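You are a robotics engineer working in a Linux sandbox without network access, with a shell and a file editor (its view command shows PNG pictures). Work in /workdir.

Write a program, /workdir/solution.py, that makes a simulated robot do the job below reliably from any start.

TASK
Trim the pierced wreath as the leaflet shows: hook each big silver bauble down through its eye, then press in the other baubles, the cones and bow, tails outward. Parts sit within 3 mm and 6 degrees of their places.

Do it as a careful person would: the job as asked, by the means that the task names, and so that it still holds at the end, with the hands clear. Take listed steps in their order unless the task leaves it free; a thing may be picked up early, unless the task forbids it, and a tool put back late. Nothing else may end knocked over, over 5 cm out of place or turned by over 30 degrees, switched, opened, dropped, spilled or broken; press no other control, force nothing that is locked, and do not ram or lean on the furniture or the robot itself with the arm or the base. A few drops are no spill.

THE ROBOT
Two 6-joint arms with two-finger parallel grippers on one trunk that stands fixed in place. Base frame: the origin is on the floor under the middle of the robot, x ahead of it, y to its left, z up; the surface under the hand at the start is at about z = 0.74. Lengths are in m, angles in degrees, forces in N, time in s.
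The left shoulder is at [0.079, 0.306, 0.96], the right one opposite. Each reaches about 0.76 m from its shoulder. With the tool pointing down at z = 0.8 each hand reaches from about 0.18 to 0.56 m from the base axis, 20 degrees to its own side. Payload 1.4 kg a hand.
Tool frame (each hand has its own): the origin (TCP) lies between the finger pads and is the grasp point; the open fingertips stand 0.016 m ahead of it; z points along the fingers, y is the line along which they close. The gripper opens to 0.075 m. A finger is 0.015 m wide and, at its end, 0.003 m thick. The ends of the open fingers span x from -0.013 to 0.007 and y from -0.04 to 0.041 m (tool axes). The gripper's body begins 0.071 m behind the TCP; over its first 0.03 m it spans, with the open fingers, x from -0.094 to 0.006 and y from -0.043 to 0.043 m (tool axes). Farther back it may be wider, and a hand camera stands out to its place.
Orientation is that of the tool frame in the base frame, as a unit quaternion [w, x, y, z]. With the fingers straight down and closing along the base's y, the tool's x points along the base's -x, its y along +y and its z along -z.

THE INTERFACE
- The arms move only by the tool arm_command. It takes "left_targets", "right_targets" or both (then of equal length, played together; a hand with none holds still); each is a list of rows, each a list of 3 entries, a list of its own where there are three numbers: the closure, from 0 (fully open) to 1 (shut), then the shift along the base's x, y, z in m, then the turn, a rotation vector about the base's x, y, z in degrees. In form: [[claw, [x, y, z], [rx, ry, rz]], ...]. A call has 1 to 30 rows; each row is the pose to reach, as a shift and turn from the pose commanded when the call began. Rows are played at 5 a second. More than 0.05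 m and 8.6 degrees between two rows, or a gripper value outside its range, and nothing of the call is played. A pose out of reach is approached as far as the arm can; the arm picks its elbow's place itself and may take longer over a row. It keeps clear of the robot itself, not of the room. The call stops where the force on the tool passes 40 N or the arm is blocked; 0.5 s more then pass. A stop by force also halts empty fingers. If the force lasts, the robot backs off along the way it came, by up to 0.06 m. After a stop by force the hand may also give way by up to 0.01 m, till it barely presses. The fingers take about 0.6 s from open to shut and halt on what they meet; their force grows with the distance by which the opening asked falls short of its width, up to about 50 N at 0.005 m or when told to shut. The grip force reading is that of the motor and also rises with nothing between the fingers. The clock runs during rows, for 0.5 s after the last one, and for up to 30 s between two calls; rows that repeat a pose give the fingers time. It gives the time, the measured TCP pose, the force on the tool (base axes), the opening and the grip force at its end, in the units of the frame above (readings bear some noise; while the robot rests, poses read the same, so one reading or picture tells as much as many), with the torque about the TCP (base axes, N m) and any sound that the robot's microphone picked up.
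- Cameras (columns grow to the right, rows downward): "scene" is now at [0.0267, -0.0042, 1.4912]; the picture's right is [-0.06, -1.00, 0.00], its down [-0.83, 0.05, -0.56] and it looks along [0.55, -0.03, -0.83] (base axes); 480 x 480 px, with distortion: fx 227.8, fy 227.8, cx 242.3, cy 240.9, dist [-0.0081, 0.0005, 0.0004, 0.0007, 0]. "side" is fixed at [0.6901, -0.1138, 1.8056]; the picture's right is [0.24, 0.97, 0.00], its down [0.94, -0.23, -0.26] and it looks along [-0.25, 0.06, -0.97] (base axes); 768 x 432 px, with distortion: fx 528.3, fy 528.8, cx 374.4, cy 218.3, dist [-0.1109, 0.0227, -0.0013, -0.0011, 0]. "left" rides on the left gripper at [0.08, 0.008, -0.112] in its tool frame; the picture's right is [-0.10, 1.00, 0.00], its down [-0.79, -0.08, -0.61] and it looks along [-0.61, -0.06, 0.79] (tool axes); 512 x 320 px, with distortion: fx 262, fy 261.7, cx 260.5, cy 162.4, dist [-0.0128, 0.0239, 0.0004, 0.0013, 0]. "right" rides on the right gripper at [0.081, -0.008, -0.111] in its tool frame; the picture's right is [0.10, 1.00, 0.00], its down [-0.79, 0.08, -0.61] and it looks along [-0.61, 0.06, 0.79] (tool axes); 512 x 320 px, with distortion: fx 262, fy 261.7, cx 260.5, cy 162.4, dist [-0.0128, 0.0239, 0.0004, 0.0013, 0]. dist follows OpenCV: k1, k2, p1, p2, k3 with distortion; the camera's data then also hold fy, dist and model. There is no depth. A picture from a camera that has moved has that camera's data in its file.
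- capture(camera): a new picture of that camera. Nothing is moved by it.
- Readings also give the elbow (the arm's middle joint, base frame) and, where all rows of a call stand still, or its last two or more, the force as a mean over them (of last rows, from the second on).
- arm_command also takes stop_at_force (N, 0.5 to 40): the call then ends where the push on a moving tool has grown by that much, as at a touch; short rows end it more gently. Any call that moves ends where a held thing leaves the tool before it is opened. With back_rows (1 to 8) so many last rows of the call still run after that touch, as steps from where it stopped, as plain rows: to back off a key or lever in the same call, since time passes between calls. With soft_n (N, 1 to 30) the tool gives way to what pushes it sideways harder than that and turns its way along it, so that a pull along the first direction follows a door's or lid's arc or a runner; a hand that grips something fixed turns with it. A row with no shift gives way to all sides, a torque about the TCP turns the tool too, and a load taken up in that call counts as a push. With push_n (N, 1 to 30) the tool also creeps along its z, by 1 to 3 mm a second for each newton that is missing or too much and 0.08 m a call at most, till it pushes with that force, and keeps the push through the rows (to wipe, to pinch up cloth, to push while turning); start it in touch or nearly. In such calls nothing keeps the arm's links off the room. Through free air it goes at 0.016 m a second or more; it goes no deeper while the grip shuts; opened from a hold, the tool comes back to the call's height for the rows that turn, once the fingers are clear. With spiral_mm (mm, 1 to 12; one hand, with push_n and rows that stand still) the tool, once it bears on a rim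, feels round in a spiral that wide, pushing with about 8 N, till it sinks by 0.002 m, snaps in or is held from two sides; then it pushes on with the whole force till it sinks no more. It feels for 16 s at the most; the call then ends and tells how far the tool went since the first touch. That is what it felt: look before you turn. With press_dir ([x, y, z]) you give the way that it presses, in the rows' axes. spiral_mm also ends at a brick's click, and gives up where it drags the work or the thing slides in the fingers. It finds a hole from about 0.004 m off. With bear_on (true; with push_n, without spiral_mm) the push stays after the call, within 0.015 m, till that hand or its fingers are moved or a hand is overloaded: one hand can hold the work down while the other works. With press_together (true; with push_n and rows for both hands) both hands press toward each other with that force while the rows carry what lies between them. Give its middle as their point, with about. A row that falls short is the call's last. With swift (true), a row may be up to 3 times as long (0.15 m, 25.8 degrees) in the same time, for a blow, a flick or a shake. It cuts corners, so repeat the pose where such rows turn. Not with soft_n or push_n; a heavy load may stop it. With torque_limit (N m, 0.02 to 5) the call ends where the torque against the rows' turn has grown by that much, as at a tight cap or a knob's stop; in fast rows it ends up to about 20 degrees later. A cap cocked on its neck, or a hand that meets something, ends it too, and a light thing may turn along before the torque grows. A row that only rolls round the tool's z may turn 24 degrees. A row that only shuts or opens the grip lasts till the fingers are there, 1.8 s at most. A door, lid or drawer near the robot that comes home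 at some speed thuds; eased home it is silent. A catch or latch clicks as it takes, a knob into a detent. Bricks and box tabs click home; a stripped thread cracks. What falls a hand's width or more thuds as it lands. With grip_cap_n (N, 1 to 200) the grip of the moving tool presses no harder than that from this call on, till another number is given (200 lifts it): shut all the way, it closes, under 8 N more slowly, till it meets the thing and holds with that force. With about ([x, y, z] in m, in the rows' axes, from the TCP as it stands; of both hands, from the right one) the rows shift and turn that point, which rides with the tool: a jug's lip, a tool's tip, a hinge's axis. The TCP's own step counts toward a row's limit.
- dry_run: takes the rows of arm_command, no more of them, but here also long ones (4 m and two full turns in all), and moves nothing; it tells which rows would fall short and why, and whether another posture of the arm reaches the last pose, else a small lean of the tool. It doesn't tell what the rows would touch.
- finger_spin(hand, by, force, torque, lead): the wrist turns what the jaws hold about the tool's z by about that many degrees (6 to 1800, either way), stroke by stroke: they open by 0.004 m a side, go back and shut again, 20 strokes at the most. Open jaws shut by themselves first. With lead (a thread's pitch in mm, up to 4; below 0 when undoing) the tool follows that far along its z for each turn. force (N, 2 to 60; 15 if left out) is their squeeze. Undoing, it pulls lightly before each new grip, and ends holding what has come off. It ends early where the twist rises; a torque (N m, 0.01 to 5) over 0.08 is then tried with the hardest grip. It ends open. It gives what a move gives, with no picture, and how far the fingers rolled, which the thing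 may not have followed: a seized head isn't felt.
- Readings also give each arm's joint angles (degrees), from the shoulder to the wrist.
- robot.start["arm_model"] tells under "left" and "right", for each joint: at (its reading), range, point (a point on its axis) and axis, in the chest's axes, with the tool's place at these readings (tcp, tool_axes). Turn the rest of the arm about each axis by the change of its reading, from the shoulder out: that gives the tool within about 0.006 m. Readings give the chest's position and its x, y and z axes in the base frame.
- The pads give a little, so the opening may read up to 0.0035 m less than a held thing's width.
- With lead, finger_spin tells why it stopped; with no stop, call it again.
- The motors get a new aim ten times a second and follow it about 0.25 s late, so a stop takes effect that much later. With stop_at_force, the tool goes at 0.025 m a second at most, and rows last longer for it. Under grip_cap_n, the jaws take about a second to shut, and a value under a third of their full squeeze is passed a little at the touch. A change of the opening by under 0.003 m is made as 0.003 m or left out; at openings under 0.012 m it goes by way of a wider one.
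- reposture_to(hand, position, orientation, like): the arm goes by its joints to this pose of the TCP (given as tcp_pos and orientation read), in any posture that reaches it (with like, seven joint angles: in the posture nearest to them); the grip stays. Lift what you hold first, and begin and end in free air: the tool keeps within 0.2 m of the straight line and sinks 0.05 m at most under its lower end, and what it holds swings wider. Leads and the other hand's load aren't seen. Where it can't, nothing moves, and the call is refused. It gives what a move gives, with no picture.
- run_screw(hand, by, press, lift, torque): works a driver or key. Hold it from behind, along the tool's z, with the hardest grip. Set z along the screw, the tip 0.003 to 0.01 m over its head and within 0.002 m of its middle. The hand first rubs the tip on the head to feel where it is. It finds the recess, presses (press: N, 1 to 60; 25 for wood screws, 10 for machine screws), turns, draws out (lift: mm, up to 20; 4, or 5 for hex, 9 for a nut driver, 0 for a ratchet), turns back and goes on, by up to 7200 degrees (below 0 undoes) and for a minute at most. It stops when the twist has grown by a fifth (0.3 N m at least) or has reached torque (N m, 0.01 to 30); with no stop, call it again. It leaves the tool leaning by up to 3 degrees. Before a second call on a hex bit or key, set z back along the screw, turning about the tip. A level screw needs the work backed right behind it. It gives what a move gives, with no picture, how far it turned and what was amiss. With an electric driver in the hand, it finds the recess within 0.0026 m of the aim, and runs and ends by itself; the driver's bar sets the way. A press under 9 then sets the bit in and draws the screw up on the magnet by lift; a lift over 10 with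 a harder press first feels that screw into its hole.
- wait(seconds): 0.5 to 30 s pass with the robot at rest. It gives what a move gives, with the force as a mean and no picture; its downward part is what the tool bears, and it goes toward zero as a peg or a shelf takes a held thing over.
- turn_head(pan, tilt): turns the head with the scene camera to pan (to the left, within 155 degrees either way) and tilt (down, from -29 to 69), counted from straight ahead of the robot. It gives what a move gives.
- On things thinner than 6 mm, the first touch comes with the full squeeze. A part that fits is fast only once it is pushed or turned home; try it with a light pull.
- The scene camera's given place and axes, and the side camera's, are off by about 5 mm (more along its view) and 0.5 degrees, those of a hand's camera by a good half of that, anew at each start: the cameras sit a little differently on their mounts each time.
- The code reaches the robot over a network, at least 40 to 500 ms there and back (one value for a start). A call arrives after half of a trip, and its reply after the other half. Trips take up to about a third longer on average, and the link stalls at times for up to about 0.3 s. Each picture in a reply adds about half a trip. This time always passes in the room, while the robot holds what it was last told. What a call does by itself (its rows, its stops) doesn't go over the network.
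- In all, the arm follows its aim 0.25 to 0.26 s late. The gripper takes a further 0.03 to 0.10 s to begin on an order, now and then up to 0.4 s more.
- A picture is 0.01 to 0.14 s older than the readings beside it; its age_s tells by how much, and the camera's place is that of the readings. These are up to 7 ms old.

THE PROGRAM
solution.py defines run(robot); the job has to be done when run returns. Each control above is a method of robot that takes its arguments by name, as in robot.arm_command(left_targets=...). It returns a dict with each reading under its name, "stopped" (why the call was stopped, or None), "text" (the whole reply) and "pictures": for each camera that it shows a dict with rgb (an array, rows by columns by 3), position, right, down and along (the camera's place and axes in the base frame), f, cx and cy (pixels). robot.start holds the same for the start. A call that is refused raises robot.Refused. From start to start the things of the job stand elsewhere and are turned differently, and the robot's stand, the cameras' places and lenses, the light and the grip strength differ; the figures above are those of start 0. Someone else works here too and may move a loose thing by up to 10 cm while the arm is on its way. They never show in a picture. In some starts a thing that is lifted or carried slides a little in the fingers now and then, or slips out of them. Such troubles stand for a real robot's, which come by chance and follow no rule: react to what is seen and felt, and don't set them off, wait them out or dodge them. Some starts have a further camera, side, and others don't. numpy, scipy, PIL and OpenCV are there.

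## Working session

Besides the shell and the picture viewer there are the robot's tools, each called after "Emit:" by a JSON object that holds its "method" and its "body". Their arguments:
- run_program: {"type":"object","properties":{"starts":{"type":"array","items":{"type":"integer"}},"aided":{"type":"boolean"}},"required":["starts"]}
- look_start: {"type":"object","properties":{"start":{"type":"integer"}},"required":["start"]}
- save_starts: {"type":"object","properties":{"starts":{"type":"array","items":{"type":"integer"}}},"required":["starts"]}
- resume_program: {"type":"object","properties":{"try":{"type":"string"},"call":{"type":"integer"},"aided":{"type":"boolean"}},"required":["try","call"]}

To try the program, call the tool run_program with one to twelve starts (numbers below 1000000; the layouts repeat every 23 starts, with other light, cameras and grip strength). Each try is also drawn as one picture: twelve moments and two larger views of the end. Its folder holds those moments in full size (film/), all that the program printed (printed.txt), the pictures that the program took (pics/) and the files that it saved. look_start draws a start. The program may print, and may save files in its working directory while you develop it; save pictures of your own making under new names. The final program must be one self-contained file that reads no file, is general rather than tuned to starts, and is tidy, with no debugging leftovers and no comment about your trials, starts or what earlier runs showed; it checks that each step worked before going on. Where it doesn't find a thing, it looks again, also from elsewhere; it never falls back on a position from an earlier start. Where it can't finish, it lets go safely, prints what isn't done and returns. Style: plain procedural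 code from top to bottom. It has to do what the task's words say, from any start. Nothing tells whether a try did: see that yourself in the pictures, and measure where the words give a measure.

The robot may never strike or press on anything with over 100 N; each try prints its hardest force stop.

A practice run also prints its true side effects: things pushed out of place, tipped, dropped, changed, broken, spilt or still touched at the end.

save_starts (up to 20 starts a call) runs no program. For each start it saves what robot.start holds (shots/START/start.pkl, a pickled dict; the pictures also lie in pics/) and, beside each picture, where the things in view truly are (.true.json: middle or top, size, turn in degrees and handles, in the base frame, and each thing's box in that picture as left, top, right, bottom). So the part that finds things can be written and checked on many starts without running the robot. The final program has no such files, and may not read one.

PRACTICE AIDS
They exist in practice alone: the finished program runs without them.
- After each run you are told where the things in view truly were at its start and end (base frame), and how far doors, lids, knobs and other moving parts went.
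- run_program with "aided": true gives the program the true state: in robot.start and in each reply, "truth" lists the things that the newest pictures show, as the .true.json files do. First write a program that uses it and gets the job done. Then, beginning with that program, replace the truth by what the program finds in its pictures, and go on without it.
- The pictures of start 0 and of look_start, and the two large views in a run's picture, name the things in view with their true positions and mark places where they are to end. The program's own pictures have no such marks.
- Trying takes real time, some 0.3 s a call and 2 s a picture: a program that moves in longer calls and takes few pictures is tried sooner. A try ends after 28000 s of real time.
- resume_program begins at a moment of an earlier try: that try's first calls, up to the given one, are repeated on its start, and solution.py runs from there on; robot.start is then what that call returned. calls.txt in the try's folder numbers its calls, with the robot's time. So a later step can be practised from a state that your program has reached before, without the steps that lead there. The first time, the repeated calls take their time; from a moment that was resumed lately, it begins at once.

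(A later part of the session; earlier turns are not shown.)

```bash
cd /workdir && cat src/h_plan.py | tail -c +29001; cat src/g_hands.py
```

```text
s[:, 3]).argmin(1)
        nearest = distance_to_fingers(local[rows, k], gap)
        slope = (distance_to_fingers(local[rows, k, None] + 1e-5 * T[:, :3, :3], gap) - nearest[:, None]) / 1e-5
        depth, normal = np.maximum(spheres[k, 3] - nearest, 0), unit(slope * [1, 1, 0])
        swing, tangent = np.cross(UP, levers[rows, k] - normal * spheres[k, 3:]), np.cross(UP, normal)
        sticking = ways - swing * (dot(swing, ways) / (gyration + dot(swing, swing)))[:, None]
        force = normal + tangent * np.clip(dot(sticking, tangent) / np.maximum(dot(sticking, normal), 1e-3), -0.4, 0.4)[:, None]
        torque = dot(swing, force) / gyration
        size = depth / np.maximum(1 + torque * dot(swing, normal), 0.5)
        shifts, spins = shifts + force * size[:, None], spins + torque * size
        sound[-1] &= (depth == 0) | (np.abs(unit(slope)[:, 2]) < 0.9)
        if step % 25 == 0:
            rests.append(nudged(part.pose, np.c_[shifts, np.outer(spins, UP)]))
            sound.append(sound[-1].copy())
    return np.array(rests), np.array(sound[:-1])


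def outcomes(part, T, ways, gap):
    """The poses that strokes of each length leave a part in, as aimed and a little to either side, and what they gain.
    A hook that stands up topples if it is pushed on a face."""
    sides, ways = np.multiply.outer([0, -1.5 * MM, 1.5 * MM], np.cross(UP, ways)), np.tile(ways, (3, 1))
    rests, sound = pushed(part, shifted(T, sides).reshape(-1, 4, 4), ways, gap)
    topples = stands_up(part) & (np.abs(ways @ unit(part.pose[:3, 1] * [1, 1, 0])) > 0.99999)
    moved = norm(difference(rests, part.pose) * np.repeat([1, 0.01], 3)) > np.where(topples, 0.021, 0.005)
    rests[:, topples] = nudged(part.pose, np.c_[0.012 * ways - 2 * MM * UP, np.cross(UP, ways) * 90 * DEG])[topples]
    flat, raised = rests.reshape(-1, 4, 4), pose(0.005 * UP)
    room = room_of(placed(raised @ flat, part.shape.spheres), part, 0.004).reshape(sound.shape)
    kept = np.minimum(room_of(placed(raised @ part.pose[None], part.shape.spheres), part, 0.004), 0.002) - 0.002
    level = (support(flat[:, :3, 3])[0] == support(part.pose[None, :3, 3])[0]).reshape(sound.shape)
    sound &= np.logical_and.accumulate((room > kept) & level) & moved
    gains = (openness(part, flat[:, :3, 3]) - openness(part, part.pose[None, :3, 3])).reshape(sound.shape) + 0.1 * topples
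    gains = np.where(sound, gains, -np.inf).reshape(len(STROKES), 3, -1)
    return np.moveaxis(rests.reshape(len(STROKES), 3, -1, 4, 4), 1, 2), (gains.mean(1) + gains.min(1)) / 2


def plan_stroke(part):
    """A stroke of the fingertips that pushes or draws a lying part to where it is easier to grip, or None."""
    gap, options = 0.013 * (part.kind in ("red", "gold")), []
    for arm in world.arms.values():
        T, ways = sample_strokes(part, arm, gap)
        if not len(T):
            continue
        promise = openness(part, part.pose[:3, 3] + 0.025 * ways)
        k = np.argsort(-promise - random.uniform(size=len(T)) * np.ptp(promise))[:1000]
        T, ways = T[k], ways[k]
        rests, gains = outcomes(part, T, ways, gap)
        costs, grips = np.zeros(len(T)), inverse(part.pose) @ T
        for s, length in enumerate([0, *STROKES]):
            k = np.flatnonzero(np.isfinite(costs) & (gains[max(s - 1, 0):].max(0) > -0.01))
            costs[k] = np.maximum(costs[k], crowding(arm, part, shifted(part.pose, length * ways[k]), grips[k], np.full(len(k), gap), 0 * k))
            gains[s - 1] -= (0.003 * costs + 0.1 * length + 0.01 * (1 + T[:, 2, 2])) if s else 0
        print("  strokes", arm.name, len(T), np.isfinite(gains).any(0).sum(), (gains > 0).any(0).sum(), "best %.3f" % gains.max())  #D
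        for k in np.argsort(-gains.max(0))[:25]:
            s = gains[:, k].argmax()
            options.append(Record(arm=arm, grip=grips[k], width=gap, shift=STROKES[s] * ways[k], rests=rests[s, k], gain=gains[s, k]))
    options = sorted([option for option in options if option.gain > -0.02], key=lambda option: -option.gain)[:30]
    if not options:
        return None
    costs = grip_costs(part, np.concatenate([part.pose[None]] + [option.rests for option in options]))
    gains = np.array([option.gain for option in options]) + 0.04 * (costs[0] - costs[1:].reshape(-1, 3).mean(1))
    best = options[gains.argmax()]
    print("  stroke", best.arm.name, "gain %.3f %.3f tilt %.0f" % (best.gain, gains.max(), np.arccos(-(part.pose @ best.grip)[2, 2]) / DEG), best.shift * 1e3, "to", difference(best.rests, part.pose)[:, [0, 1, 5]].ravel() * np.tile([1e3, 1e3, 1 / DEG], 3), "grip cost %.1f" % costs[0], costs[1:].reshape(-1, 3)[gains.argmax()])  #D
    return best


# ---------------------------------------------------------------- fine moves

# Joints stick and then slip, the elbow by several millimetres, so near the work it is kept still.
JOINT_SETS = np.array(list(itertools.product((False, True), repeat=6)))[1:]
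SLIP = np.array([0.06, 0.15, 0.4, 0.14, 0.17, 0.12])
SHOULDER, ELBOW = np.eye(6)[1], np.eye(6)[2]
PINCH = np.array([0, 0, 0.01])


def way_up(T):
    """Straight up from a pose, or slanting forward where the trunk hangs over it."""
    return unit(UP + np.multiply.outer(between(T[..., 0, 3], 0.23, 0.19), [0.7, 0, 0]))


def way_out(T):
    """The steepest direction in which the open fingers at the tool pose T can leave what lies between them."""
    return unit(way_up(T) - T[..., :3, 1] * (T[..., :3, 1] * way_up(T)).sum(-1, keepdims=True))


def creep(arm, waypoints):
    """Pass through close joint waypoints. Moving joints are led by their friction, which is learnt on the spot;
    the aims of the others are put in the middle of it, so that they do not slip."""
    goal = waypoints[-1]
    moving = np.abs(goal - arm.q) > 0.03 * DEG
    way = (np.sign(goal - arm.q) * moving).astype(int)
    goal, joints = goal + 0.8 * (way - arm.lean) * moving * UNLOADED * BACKLASH, np.arange(6)
    lead = friction_lag(arm, goal, way * [1.1, 1.15, 1, 1, 0.9, 0.9]) + arm.leads[way, joints]
    aims = [arm.aim]
    for q in [*waypoints[:-1], goal]:
        aims += ramp(arm, aims[-1], np.where(moving, q, arm.q) + lead, 0.4)
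    play(arm, aims[1:] + aims[-1:] * 3)
    arm.way = way
    arm.leads[way, joints] += np.clip(0.8 * (goal - arm.q), -0.3 * DEG, 0.5 * DEG) * moving


def miss_at(arm, goal, point):
    """The step from the tool to the pose goal, taken at a point that is given in the tool frame."""
    return difference(goal @ pose(point), tool_of(arm) @ pose(point))


def leverage(arm, q, point):
    """How a point of the tool moves and turns with each joint."""
    return jacobian(arm, q, carry(true_tool(arm, q), point[None])[0])


def steer(arm, goal, point, across=0.6 * MM, along=2 * MM):
    """Bring a point of the tool finely to a pose, moving only the joints that are worth it.
    It may miss by so much across and along the arc on which the shoulder moves it."""
    arc = unit(leverage(arm, arm.q, point)[:3, 1])
    weights = np.eye(6) * 2 / DEG
    weights[:3, :3] = 2 * (np.eye(3) / across + np.outer(arc, arc) * (1 / along - 1 / across))
    for _ in range(10):
        miss = weights @ miss_at(arm, goal, point)
        if norm(miss[:3]) < 2 and norm(miss[3:]) < 3.5:
            return True
        A = weights @ leverage(arm, arm.q, point) * DEG
        parts = A * JOINT_SETS[:, None, :]
        steps = np.linalg.solve(np.swapaxes(parts, 1, 2) @ parts + 2 * np.eye(6), (miss @ parts)[..., None])[..., 0]
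        costs = ((steps @ A.T - miss) ** 2).sum(1) + 2 * (steps ** 2).sum(1) + JOINT_SETS @ (SLIP ** 2 * (A ** 2).sum(0))
        creep(arm, [arm.q + steps[costs.argmin()] * DEG])
    return False


def elbow_still(arm, q, goal, point):
    """Joint angles near q, with the same elbow, that put a point of the tool where the pose goal has it."""
    weights = np.repeat([1 / (0.3 * MM), 1 / DEG], 3)
    for _ in range(4):
        miss = difference(goal @ pose(point), true_tool(arm, q, arm.lean) @ pose(point)) * weights
        q = q + np.linalg.lstsq(leverage(arm, q, point) * weights[:, None] * (1 - ELBOW), miss, rcond=None)[0]
    return q, norm(miss)


def glide(arm, goal, point=PINCH, step=0.005):
    """Move a point of the tool on a straight line to a pose nearby, with the elbow still if that will do."""
    start = tool_of(arm) @ pose(point)
    change = difference(goal @ pose(point), start)
    count = int(max(norm(change[:3]) / step, norm(change[3:]) * 0.1 / step)) + 1
    poses = nudged(start, np.linspace(0, 1, count + 1)[:, None] * change) @ pose(-point)
    if elbow_still(arm, arm.q, goal, point)[1] < 1.6:
        line = np.array([elbow_still(arm, arm.q, T, point)[0] for T in poses])
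    else:
        line = joints_for(arm, poses, arm.lean)
    if joint_room(line).min() < -DEG:
        raise Trouble(f"the {arm.name} arm cannot go straight on")
    creep(arm, line[1:] - line[0] + arm.q)


def short_of(arm, goal, point, shift):
    """The pose, off the pose goal by a shift, from which the tool gets there with the elbow still."""
    q, turned = elbow_still(arm, joints_for(arm, goal, arm.lean), shifted(goal, shift), point)
    return true_tool(arm, q, arm.lean) if turned < 4 and joint_room(q) > 0 else shifted(goal, shift)


def on_arc(arm, goal, point, rise):
    """The pose, higher than the pose goal by rise, from which the shoulder alone lowers the tool there."""
    q = joints_for(arm, goal, arm.lean)
    return true_tool(arm, q + SHOULDER * rise / leverage(arm, q, point)[2, 1], arm.lean)


def sink(arm, goal, point):
    """Lower the tool by the shoulder alone, gently, to the height of the pose goal; gives how far it stays above."""
    for _ in range(3):
        above = -miss_at(arm, goal, point)[2]
        if above > 0.4 * MM:
            creep(arm, [arm.q - SHOULDER * above / leverage(arm, arm.q, point)[2, 1]])
    return -miss_at(arm, goal, point)[2]


def aim_to_press(arm, q, force, point):
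    """The aim at which the soft joints, at the angles q, press with a force at a point of the tool."""
    give = leverage(arm, q, point)[:3].T @ force / STIFFNESS
    return np.clip(q + give + friction_lag(arm, q, np.clip(give / DEG, -1, 1)), *LIMITS)


def bear(arm, force, point, peak=None):
    """Press with a force at a point of the tool, after a short push with the force peak if one is given."""
    arm.way, arm.leads = np.zeros(6), np.minimum(np.abs(arm.leads), 0.3 * DEG) * np.sign(arm.leads)
    aims, pace = [arm.aim], 0.3 if peak is None else 0.6
    for push in [force] if peak is None else [peak, force]:
        aims += ramp(arm, aims[-1], aim := aim_to_press(arm, arm.q, push, point), pace) + [aim] * 3
    play(arm, aims[1:])


def relax(arm):
    """Take all force off the tool."""
    bear(arm, np.zeros(3), np.zeros(3))
```

```bash
cd /workdir && cat src/c_room.py src/d_shapes.py src/f_find.py
```

```text
# ---------------------------------------------------------------- the table

LEAFLET_LEAN = 29 * DEG
LEAFLET_SIZE = np.array([0.155, 0.212])
BOARD_TOP = 0.7675
BOARDS = {"left": ([-0.035, 0.29], np.array([0.1205, 0.0705])), "right": ([-0.012, -0.295], np.array([0.1505, 0.0705]))}
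SURROUNDINGS = {"wall": ([0.21, -1, 0], [0.5, 1, 0.8]), "back": ([0.05, -0.56, 0], [0.3, -0.36, 0.125]),
                "right end": ([-0.17, -0.9, 0], [0.3, -0.57, 0.33]), "left end": ([-0.32, 0.48, 0], [0.3, 0.8, 0.08])}
DIMPLES = np.array([[-0.075, 0.025], [0, 0.025], [0.075, 0.025]])


def rectangle(size, count):
    """Points along the sides of a rectangle with the half sizes size, and their outward normals."""
    normals = np.repeat([[1, 0, 0], [-1, 0, 0], [0, 1, 0], [0, -1, 0]], count, 0)
    along = np.tile(np.linspace(-0.95, 0.95, count), 4)[:, None]
    return (normals + along * np.cross(UP, normals)) * [*size, 0], normals


def fit_plate(views, centre, lean, size, span, cell):
    """Shift and turn a light rectangle about the vertical till its outline has the most contrast."""
    edge, normals = rectangle(size, 16 if span > 0.02 else 40)
    outline = carry(lean, np.vstack([edge + side * normals * (cell + 0.5 * MM) for side in (-1, 1)]))
    steps = np.arange(-span, span + cell / 2, cell)
    shifts = np.array(list(itertools.product(steps, steps, [0])))
    lights = [np.dstack([np.log(view.rgb.sum(-1)), view.free]) for view in views]
    best = (-np.inf, centre)
    for angle in steps[::2] / 0.35:
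        T = centre @ turn(2, angle)
        merit = -(norm(shifts) + abs(angle) * 0.1) / span
        for view, light in zip(views, lights):
            inside, outside = np.split(sample(light, project(view, carry(T, outline) + shifts[:, None])), 2, 1)
            shown = np.minimum(inside[..., 1], outside[..., 1]) > 0.99
            merit += (np.clip(inside[..., 0] - outside[..., 0], -0.1, 0.3) * shown).sum(1)
        best = max(best, (merit.max(), shifted(T, shifts[merit.argmax()])), key=lambda pair: pair[0])
    return best[1]


def find_leaflet(view):
    """The leaflet leans back behind the wreath; the space behind it and beyond the work's two ends is kept clear of too."""
    lean = turn(1, LEAFLET_LEAN - np.pi / 2) @ pose([LEAFLET_SIZE[0], 0, 0])
    foot = pose([world.wreath[0, 3] + 0.21, world.wreath[1, 3], TABLE])
    foot = fit_plate([view], foot, lean, LEAFLET_SIZE, 0.08, 0.005)
    world.boxes["leaflet"] = (foot @ lean @ pose([0, 0, -0.06]), np.r_[LEAFLET_SIZE + 0.008, 0.068])
    for name, (low, high) in SURROUNDINGS.items():
        world.boxes[name] = (pose(foot[:3, 3] + np.add(low, high) / 2), np.subtract(high, low) / 2)


def find_board(name, views):
    """Find the perforated board on one side of the wreath, in ever finer searches."""
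    beside, size = BOARDS[name]
    top = shifted(world.boxes[name][0], 0.03 * UP) if name in world.boxes else pose([*world.wreath[:2, 3] + beside, BOARD_TOP])
    for span, cell in ((0.11 if name in world.boxes else 0.08, 0.005), (0.012, 0.002), (0.004, 0.001)):
        top = fit_plate(views, top, np.eye(4), size, span, cell)
    world.boxes[name] = (shifted(top, -0.03 * UP), np.r_[size + 0.0005, 0.03])


def board_edges(name, view):
    """For each point on the edges of a board that a view should show from near by, whether an edge is there."""
    edge, normals = rectangle(BOARDS[name][1], 40)
    across = carry(world.boxes[name][0], edge[:, None] + normals[:, None] * np.arange(-5, 6)[:, None] * MM + 0.03 * UP)
    eye, middle = view.pose[:3, 3], across[:, 5]
    shown = seen(view, across[:, 0]) & seen(view, across[:, -1]) & (norm(middle - eye) < 0.33)
    shown &= unhidden(eye, middle + 2 * MM * UP, part_spheres())
    light = sample(np.log(view.rgb.sum(-1)), project(view, across))
    return (np.abs(light[:, 2:] - light[:, :-2]).max(1) > 0.04)[shown]


def survey(arm):
    """Pictures that show each spot on the arm's side of the table at least twice."""
    side, middle = np.sign(arm.shoulder[1]), world.wreath[:3, 3]
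    spots = np.array([[middle[0] + x, middle[1] + side * y, TABLE] for x in np.arange(-0.23, 0.33, 0.03)
                      for y in np.arange(-0.03, 0.54, 0.03)])
    spots = spots[(distance_to_wreath(spots) > 0) & (distance_to_box(spots, world.boxes["leaflet"]) > 0)]
    wanted, views = np.full(len(spots), 2.0), []
    while len(views) < 10 and (wanted > 0).mean() > 0.04:
        targets = spots[random.choice(len(spots), 4000, p=(wanted + 0.01) / (wanted + 0.01).sum())]
        q, cameras = (column[:200] for column in standpoints(arm, targets, 0.27, 0.42, 50 * DEG))
        merit = np.array([np.minimum(shown_well(arm.view, spots, camera), wanted).sum() for camera in cameras])
        views.append(look_from_best(arm, q, 6 * merit / merit.max(), 0.02))
        wanted = np.maximum(wanted - shown_well(views[-1], spots, views[-1].pose), 0)
    return views


def shown_well(view, spots, camera):
    sight = camera[:3, 3] - spots
    passing = spots + sight * ((TRUNK[0][2, 3] - TABLE) / sight[:, 2:])
    return (seen(view, spots, camera) & (norm(sight) < 0.48) & (unit(sight)[:, 2] > 0.6)
            & (distance_to_box(passing, TRUNK) > 0.01)) * 1.0


# ---------------------------------------------------------------- the parts' shapes, in mm and upright as they end

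def globe(count):
    k = np.arange(count) + 0.5
    z = 1 - 2 * k / count
    return polar(np.sqrt(1 - z * z), k * np.pi * (3 - np.sqrt(5)), z)


def lathe(profile, count=24):
    return np.vstack([polar(radius, np.arange(count) * 2 * np.pi / count, z) for radius, z in profile])


def rounded_box(half, radius):
    return np.sign(globe(150)) * (np.array(half) - radius) + globe(150) * radius


def beads(start, end, count, radius):
    return np.c_[np.linspace(start, end, count), np.full(count, radius)]


def in_metres(kind, materials, importance, probes, solids, wires=(), **lengths):
    """A shape: convex solids and thin wires with their materials, probes of its colours and spheres that fill it."""
    return Record(kind=kind, materials=materials, importance=np.array(importance),
                  probes=[(name, np.array(points) * MM, weight) for name, points, weight in probes],
                  solids=[solid * MM for solid in solids], wires=[wire * MM for wire in wires],
                  **{name: np.array(length) * MM for name, length in lengths.items()})


def small_bauble(kind, radius):
    return in_metres(kind, [kind] * 2, [0.2, 1], [(kind, np.linspace([0, 0, -25], [0, 0, -31], 4), 1)],
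                     [globe(800) * radius, lathe([(5.1, -19), (5.1, -30.8)])], radius=radius, core=23.5,
                     marks=[[0, 0, -31]], root=[0, 0, -24], spheres=[[0, 0, 0, 21], [0, 0, -22, 5], [0, 0, -26.5, 5.4]])


EYE = turn(1, 114 * DEG)


def big_bauble():
    arc = np.linspace(0.5, 2 * np.pi - 0.5, 24)
    ring = carry(EYE, np.c_[0 * arc, 5.44 * np.sin(arc), 40.8 - 5.44 * np.cos(arc)])
    cap = carry(EYE, np.linspace([0, 0, 32], [0, 0, 36], 3))
    return in_metres("silver", ["silver", "silver", "wire"], [0.1, 0.5, 1], [("wire", np.vstack([ring[::2], cap]), 1)],
                     [globe(800) * 28.45, carry(EYE, lathe([(4.7, 28), (4.7, 34.9)]))], [ring], radius=28.45, core=31,
                     marks=ring[[12]], root=cap[0], spheres=np.vstack([[0, 0, 0, 28.5], [28, 0, -12.5, 5],
                                                          np.c_[ring[::3], np.full(8, 0.8)]]))


def hook():
    legs = [np.linspace([-9, 0, -3], [-9, 0, -37], 18), np.linspace([9, 0, -3], [9, 0, -15.5], 9)]
    corners = np.array([[x, 0, z] for x in (-1, 1) for z in (-1, 1)])
    return in_metres("hook", ["bead", "wire", "wire"], [0.5, 1, 1],
                     [("bead", corners * 4.7, 0.7), ("wire", legs[0][3::2], 1), ("wire", legs[1][3::2], 0.4)],
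                     [rounded_box([6.15, 3.95, 6.15], 1.7)], legs, radius=0, core=8, marks=[legs[0][-1], legs[1][-1]],
                     root=legs[0][5],
                     spheres=np.vstack([np.c_[corners * 2.4, np.full(4, 4)], beads(*legs[0][[0, -1]], 10, 0.7),
                                        beads(*legs[1][[0, -1]], 4, 0.7)]))


def stem(top, end):
    return lathe([(2.1, top), (2.1, end + 1.3), (1.1, end)], 12)


def cone():
    body = lathe([(8.9, -15), (12.3, -10), (13.5, -4), (13.3, 3), (11.6, 10), (8.3, 17), (5, 22), (1.5, 25)])
    return in_metres("cone", ["cone", "stem"], [0.3, 1],
                     [("cone", lathe([(7, -12), (10, 0), (7, 12), (1, 21)], 5), 1),
                      ("stem", np.linspace([0, 0, -18], [0, 0, -34], 6), 1)],
                     [body, stem(-15, -34.8)], radius=0, core=13, marks=[[0, 0, -35]], root=[0, 0, -20],
                     spheres=np.vstack([[[0, 0, -3, 13], [0, 0, 4, 12.5], [0, 0, 13, 9.5], [0, 0, 20, 5]],
                                        beads([0, 0, -18], [0, 0, -32.7], 5, 2.1)]))


def bow():
    """The tails point along x; the knot with its stem lies 8 mm behind the middle."""
    def mirrored(points):
        return np.vstack([points, np.array(points) * [1, -1, 1, 1][:len(points[0])]])

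    loop = np.array([[-7, 8.6, 6.6], [-19.2, 14.4, 6.6], [4.7, 25.7, 11.1], [-24.3, 25.9, 11.1], [6.5, 35.1, 9.1],
                     [-28.9, 35.3, 9.1], [7, 36.2, 0.2], [-29.3, 37.6, 0.2], [5.2, 31.8, -6.8], [-26.3, 31.7, -6.8],
                     [0.6, 5.5, -2.3], [-16.2, 5.8, -2.3]])
    inner = np.array([[-3.9, 0.2, -5], [44, 14, -5.8], [32.8, 22, -5.8], [-1.2, 7.5, -5]])
    outer = np.array([[1.6, 14.8, -5], [36, 34.2, -5.8], [32.8, 22, -5.8], [-1.2, 7.5, -5]])
    ribbon = mirrored([[-8, 0, 0], [-11, 20, 4], [-2, 33, 5], [-21, 30, 5], [10, 8, -5], [24, 14, -5], [40, 15, -5],
                       [35, 27, -5]])
    gaps = mirrored([[38, 0, -5], [54, 18, -5], [28, 42, -5], [-10, 48, 0], [-40, 28, 0], [-32, 0, 0]])
    spheres = mirrored([[-11, 0, 0, 7], [-5, 0, 0, 7], [-9, 13, -1, 5.5], [-6, 21, 1, 7], [-14, 21, 1, 7],
                        [-2, 30, 2, 8.5], [-20, 30, 2, 8.5], [8, 11, -6.5, 1.5], [16, 17, -6.5, 2], [24, 11, -6.5, 2],
                        [26, 23, -6.5, 2], [42, 15, -6.5, 2], [35, 32, -6.5, 2]])
    return in_metres("bow", ["bow", "stem"] + ["bow"] * 6, [1] * 8,
                     [("bow", ribbon, 2), ("bow", gaps, -1), ("stem", np.linspace([-8, 0, -13], [-8, 0, -27], 4), 0.3)],
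                     [rounded_box([9.9, 7, 7], 3) - [8, 0, 0], stem(-6, -31.7) - [8, 0, 0]]
                     + [piece * [1, side, 1] for side in (1, -1) for piece in (loop, inner, outer)], radius=0, core=32,
                     marks=[[-8, 0, -31], [44, 0, 0]], root=[-8, 0, -16],
                     spheres=np.vstack([spheres, beads([-8, 0, -12], [-8, 0, -29.6], 5, 2.1)]))


SHAPES = {shape.kind: shape for shape in (big_bauble(), hook(), small_bauble("red", 20.3), small_bauble("gold", 20.9),
                                          cone(), bow())}


# ---------------------------------------------------------------- finding the parts

def blob_rays(shape, view):
    """Rays through the spots in a picture that look most like the shape."""
    likeness = cue(view, shape.materials[0])
    size = shape.core * view.focal[0] / (view.pose[2, 3] - TABLE) * 0.45
    blobs = cv2.GaussianBlur(likeness, (0, 0), size) - 0.8 * cv2.GaussianBlur(likeness, (0, 0), 2 * size)
    peaks = np.argwhere((blobs == cv2.dilate(blobs, np.ones((9, 9)))) & (blobs > 0.06))
    peaks = peaks[np.argsort(-blobs[tuple(peaks.T)])[:8]]
    return rays(view, peaks[:, ::-1]) if len(peaks) else np.zeros((0, 3))


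def likely_centres(shape, views):
    """Distinct points over the table at which the views agree on a blob like the shape, and their votes."""
    heights, centres = TABLE + shape.core / 2 + np.arange(0, 0.065, 0.004), []
    for view in views:
        sight = blob_rays(shape, view)
        sight = sight[sight[:, 2] < -0.3]
        centres += list((view.pose[:3, 3] + sight * (heights[:, None, None] - view.pose[2, 3]) / sight[:, 2:]).reshape(-1, 3))
    centres = np.array(centres).reshape(-1, 3)
    centres = centres[(np.abs(centres - world.wreath[:3, 3]) < [0.36, 0.58, 1]).all(1)]
    above = np.minimum(distance_to_room(centres, [], 0.1), centres[:, 2] - TABLE)
    centres = centres[(above > shape.core / 3 - 0.004) & (above < 0.04)]
    merit, chosen = votes(shape, views, centres), []
    for i in np.argsort(-merit):
        if merit[i] > 0.08 and (norm(centres[chosen, :2] - centres[i, :2]) > shape.core + 0.012).all():
            chosen.append(i)
    return centres[chosen], merit[chosen]


def best_views(views, centre, count=4):
    """The nearest views that show a point."""
    views = [view for view in views if seen(view, centre[None])[0]
             and unhidden(view.pose[:3, 3], centre[None] + 0.01 * UP)[0]]
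    return sorted(views, key=lambda view: norm(view.pose[:3, 3] - centre))[:count]


def new_part(kind, T):
    return Record(kind=kind, shape=SHAPES[kind], pose=T, holder=None, in_hand=None, views=[], place=None, presses=0,
                  snapped=False, doubted=False, failures=0, strokes=0)


def part_at(place):
    return next((part for part in world.parts if part.place == place), None)


def share_met(fit):
    """How much of a part's outline was found where the fit has it."""
    return fit.met.sum() / (fit.expected.sum() + 20)


def missing(kind):
    return sum(place == kind for place, _ in PLACES) - sum(part.kind == kind for part in world.parts)


def is_new(part):
    return all(norm(part.pose[:3, 3] - other.pose[:3, 3]) > 0.4 * (part.shape.core + other.shape.core) + 0.008
               for other in world.parts if other is not part and not other.holder)


def find_parts(views):
    """Add the missing parts that the views show clearly; gives those that they only hint at, likeliest first."""
    doubtful = []
    for kind in ("red", "gold", "bow", "silver", "cone", "hook"):
        found = []
        for centre, vote in zip(*likely_centres(SHAPES[kind], views)) if missing(kind) else ():
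            part = new_part(kind, pose(centre))
            if len(found) < missing(kind) + 4 and is_new(part) and (near := best_views(views, centre)):
                fit = search_part(part, near, centre)
                part.pose = fit.pose
                found.append((share_met(fit) + vote / 2, part))
        for merit, part in sorted(found, key=lambda pair: -pair[0]):
            print("  candidate", kind, part.pose[:3, 3] * 1e3, "%.2f" % merit, missing(kind), is_new(part))  #D
            if missing(kind) and is_new(part):
                (world.parts if merit > CLEAR.get(kind, 0.9) else doubtful).append(part)
    return doubtful


CLEAR = {"silver": 1.02, "hook": 0.85}


def look_closely(part):
    """A picture of a part from near by, and from a new side from which its stem, legs or eye show well."""
    shape, choices = part.shape, []
    marks = carry(part.pose, np.vstack([np.linspace(shape.root, shape.marks[0], 4), shape.marks[1:]])) + 2 * MM * UP
    points = np.vstack([marks, part.pose[:3, 3] + 0.004 * UP])
    centre = (points[-1] + marks.mean(0)) / 2
    own, others = placed(part.pose, shape.spheres[shape.spheres[:, 3] > 0.01]), part_spheres(part)
    for arm in world.arms.values():
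        q, cameras = standpoints(arm, centre, 0.12 + 2 * shape.core, 0.4, 55 * DEG)
        eyes = cameras[:, :3, 3]
        shown = (sample(arm.view.free, project(arm.view, points, cameras)) > 0.99) * (0.6 + 0.4 * plain_behind(eyes, points))
        shown[:, :-1] *= np.array([in_sight(mark, eyes, own) for mark in marks]).T
        merit = -norm(eyes - centre) / 0.05 - 1.5 * is_parked(arm)
        if part.views:
            earlier = unit(np.array([view.pose[:3, 3] for view in part.views]) - centre)
            merit += 4 * np.minimum(norm(unit(eyes - centre)[:, None] - earlier).min(1), 0.6)
        best = safe_ones(arm, q, merit + 7 * shown.mean(1), 100)
        shown = [(shown[i] * unhidden(eyes[i], points, others)).mean() for i in best]
        if len(best):
            choices.append((arm, q[best], merit[best] + 7 * np.array(shown)))
    for arm, q, merit in sorted(choices, key=lambda choice: -choice[2].max()):
        try:
            make_way(arm, q[merit.argmax()])
            part.views = part.views[-3:] + [look_from_best(arm, q, merit)]
        except Trouble as trouble:
            print(trouble)
            continue
        if is_on_wreath(part.pose):
            register(part.views[-1])
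        return
    raise Trouble(f"the {part.kind} part cannot be looked at")


def settled(shape, T):
    """A fitted pose laid exactly on the table or a board, where it nearly is so, and the right way up."""
    if shape.kind == "hook" and abs(T[2, 1]) > np.cos(12 * DEG):
        T = nudged(T, np.r_[0, 0, 0, np.cross(T[:3, 1] * np.sign(T[2, 1]), UP)])
    if shape.kind == "silver":
        T = max(T, T @ EYE @ turn(2, np.pi) @ inverse(EYE), key=lambda alike: alike[2, 2])
    spheres = placed(T, shape.spheres)
    gap = (spheres[:, 2] - spheres[:, 3]).min() - support(T[None, :3, 3])[0][0]
    return shifted(T, -gap * UP) if abs(gap) < 2.5 * MM else T


def examine(part):
    """Look at a part till its pose is certain; tells whether it is there at all."""
    shape, known, part.views = part.shape, part.pose, []
    look_closely(part)
    for count in range(2, 7):
        look_closely(part)
        fit = search_part(part, part.views, part.pose[:3, 3], [known] + [part.pose] * (part.pose is not known))
        proof = proof_of(shape, fit)
        print("  examine", part.kind, fit.pose[:3, 3] * 1e3, "z", fit.pose[:3, 2], fit.met, fit.expected, "proof %.0f" % proof, dev_truth(part))  #D
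        if share_met(fit) < 0.45:
            if count > 2:
                dev_mark("lost", part, fit.pose)  #D
                return False
            continue
        foreseen = norm(carry(fit.pose, shape.marks[:1]) - carry(part.pose, shape.marks[:1]))[0] < 6 * MM
        part.pose = settled(shape, fit.pose)
        if part.kind in ("red", "gold") and proof < 8 and fit.pose[2, 3] > BOARD_TOP + 0.015 and count > 2:
            part.pose = pose(fit.pose[:3, 3])
            break
        if part.kind == "cone" and share_met(fit) > 0.55 and fit.pose[2, 2] > 0.95 and not fit.expected[1]:
            break
        if share_met(fit) > 0.6 and proof > (9 if foreseen else 18) and fit.met[1:].sum() > 0.5 * fit.expected[1:].sum():
            break
    return share_met(fit) >= 0.45


def check_neighbours(part):
    """Make sure in the close pictures of a part that the loose parts around it are still where they were."""
    for other in list(world.parts):
        if other is not part and other.place is None and not other.holder and norm(other.pose[:3, 3] - part.pose[:3, 3]) < 0.15:
            fit = fit_part(other, part.views, other.pose, spring(0.002, 0.05), (5, 3, 2))
            if len(fit.matches) > 1 and share_met(fit) > 0.6:
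                other.pose = fit.pose
            elif fit.expected.sum() > 100 and share_met(fit) < 0.25:
                print("  neighbour gone", other.kind, other.pose[:3, 3], fit.met, fit.expected)  #D
                forget(other)
    find_parts(part.views)


def adopt_parts(views, most):
    """Add the missing parts that the views show, with a close look at some of those that they only hint at."""
    for part in find_parts(views)[:most]:
        if missing(part.kind) and is_new(part) and examine(part) and is_new(part):
            world.parts.append(part)


def forget(part):
    world.parts = [other for other in world.parts if other is not part]


def search_table(arms):
    """Survey the table on the given arms' sides, find the boards and then all parts that are missing."""
    views, world.floor = [], TABLE + 0.08
    try:
        for arm in world.arms.values():
            park(arm)
        overview = look()
        for arm in arms:
            own = survey(arm)
            find_board(arm.name, [overview] + own)
            views += own
            park(arm)
    finally:
        world.floor = TABLE
    adopt_parts(views, 12)


def check_boards(views):
    """Make sure that the boards show where they are thought to be, or else find them anew."""
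    for name in BOARDS:
        edges = np.concatenate([board_edges(name, view) for view in views])
        if (~edges).sum() > 0.15 * len(edges) + 4 and not world.boards_sure:
            print("  board edges", len(edges), edges.sum())  #D
            world.boards_sure = True
            search_table([world.arms[name]])
            raise Trouble(f"the {name} board was not where it had been")
```

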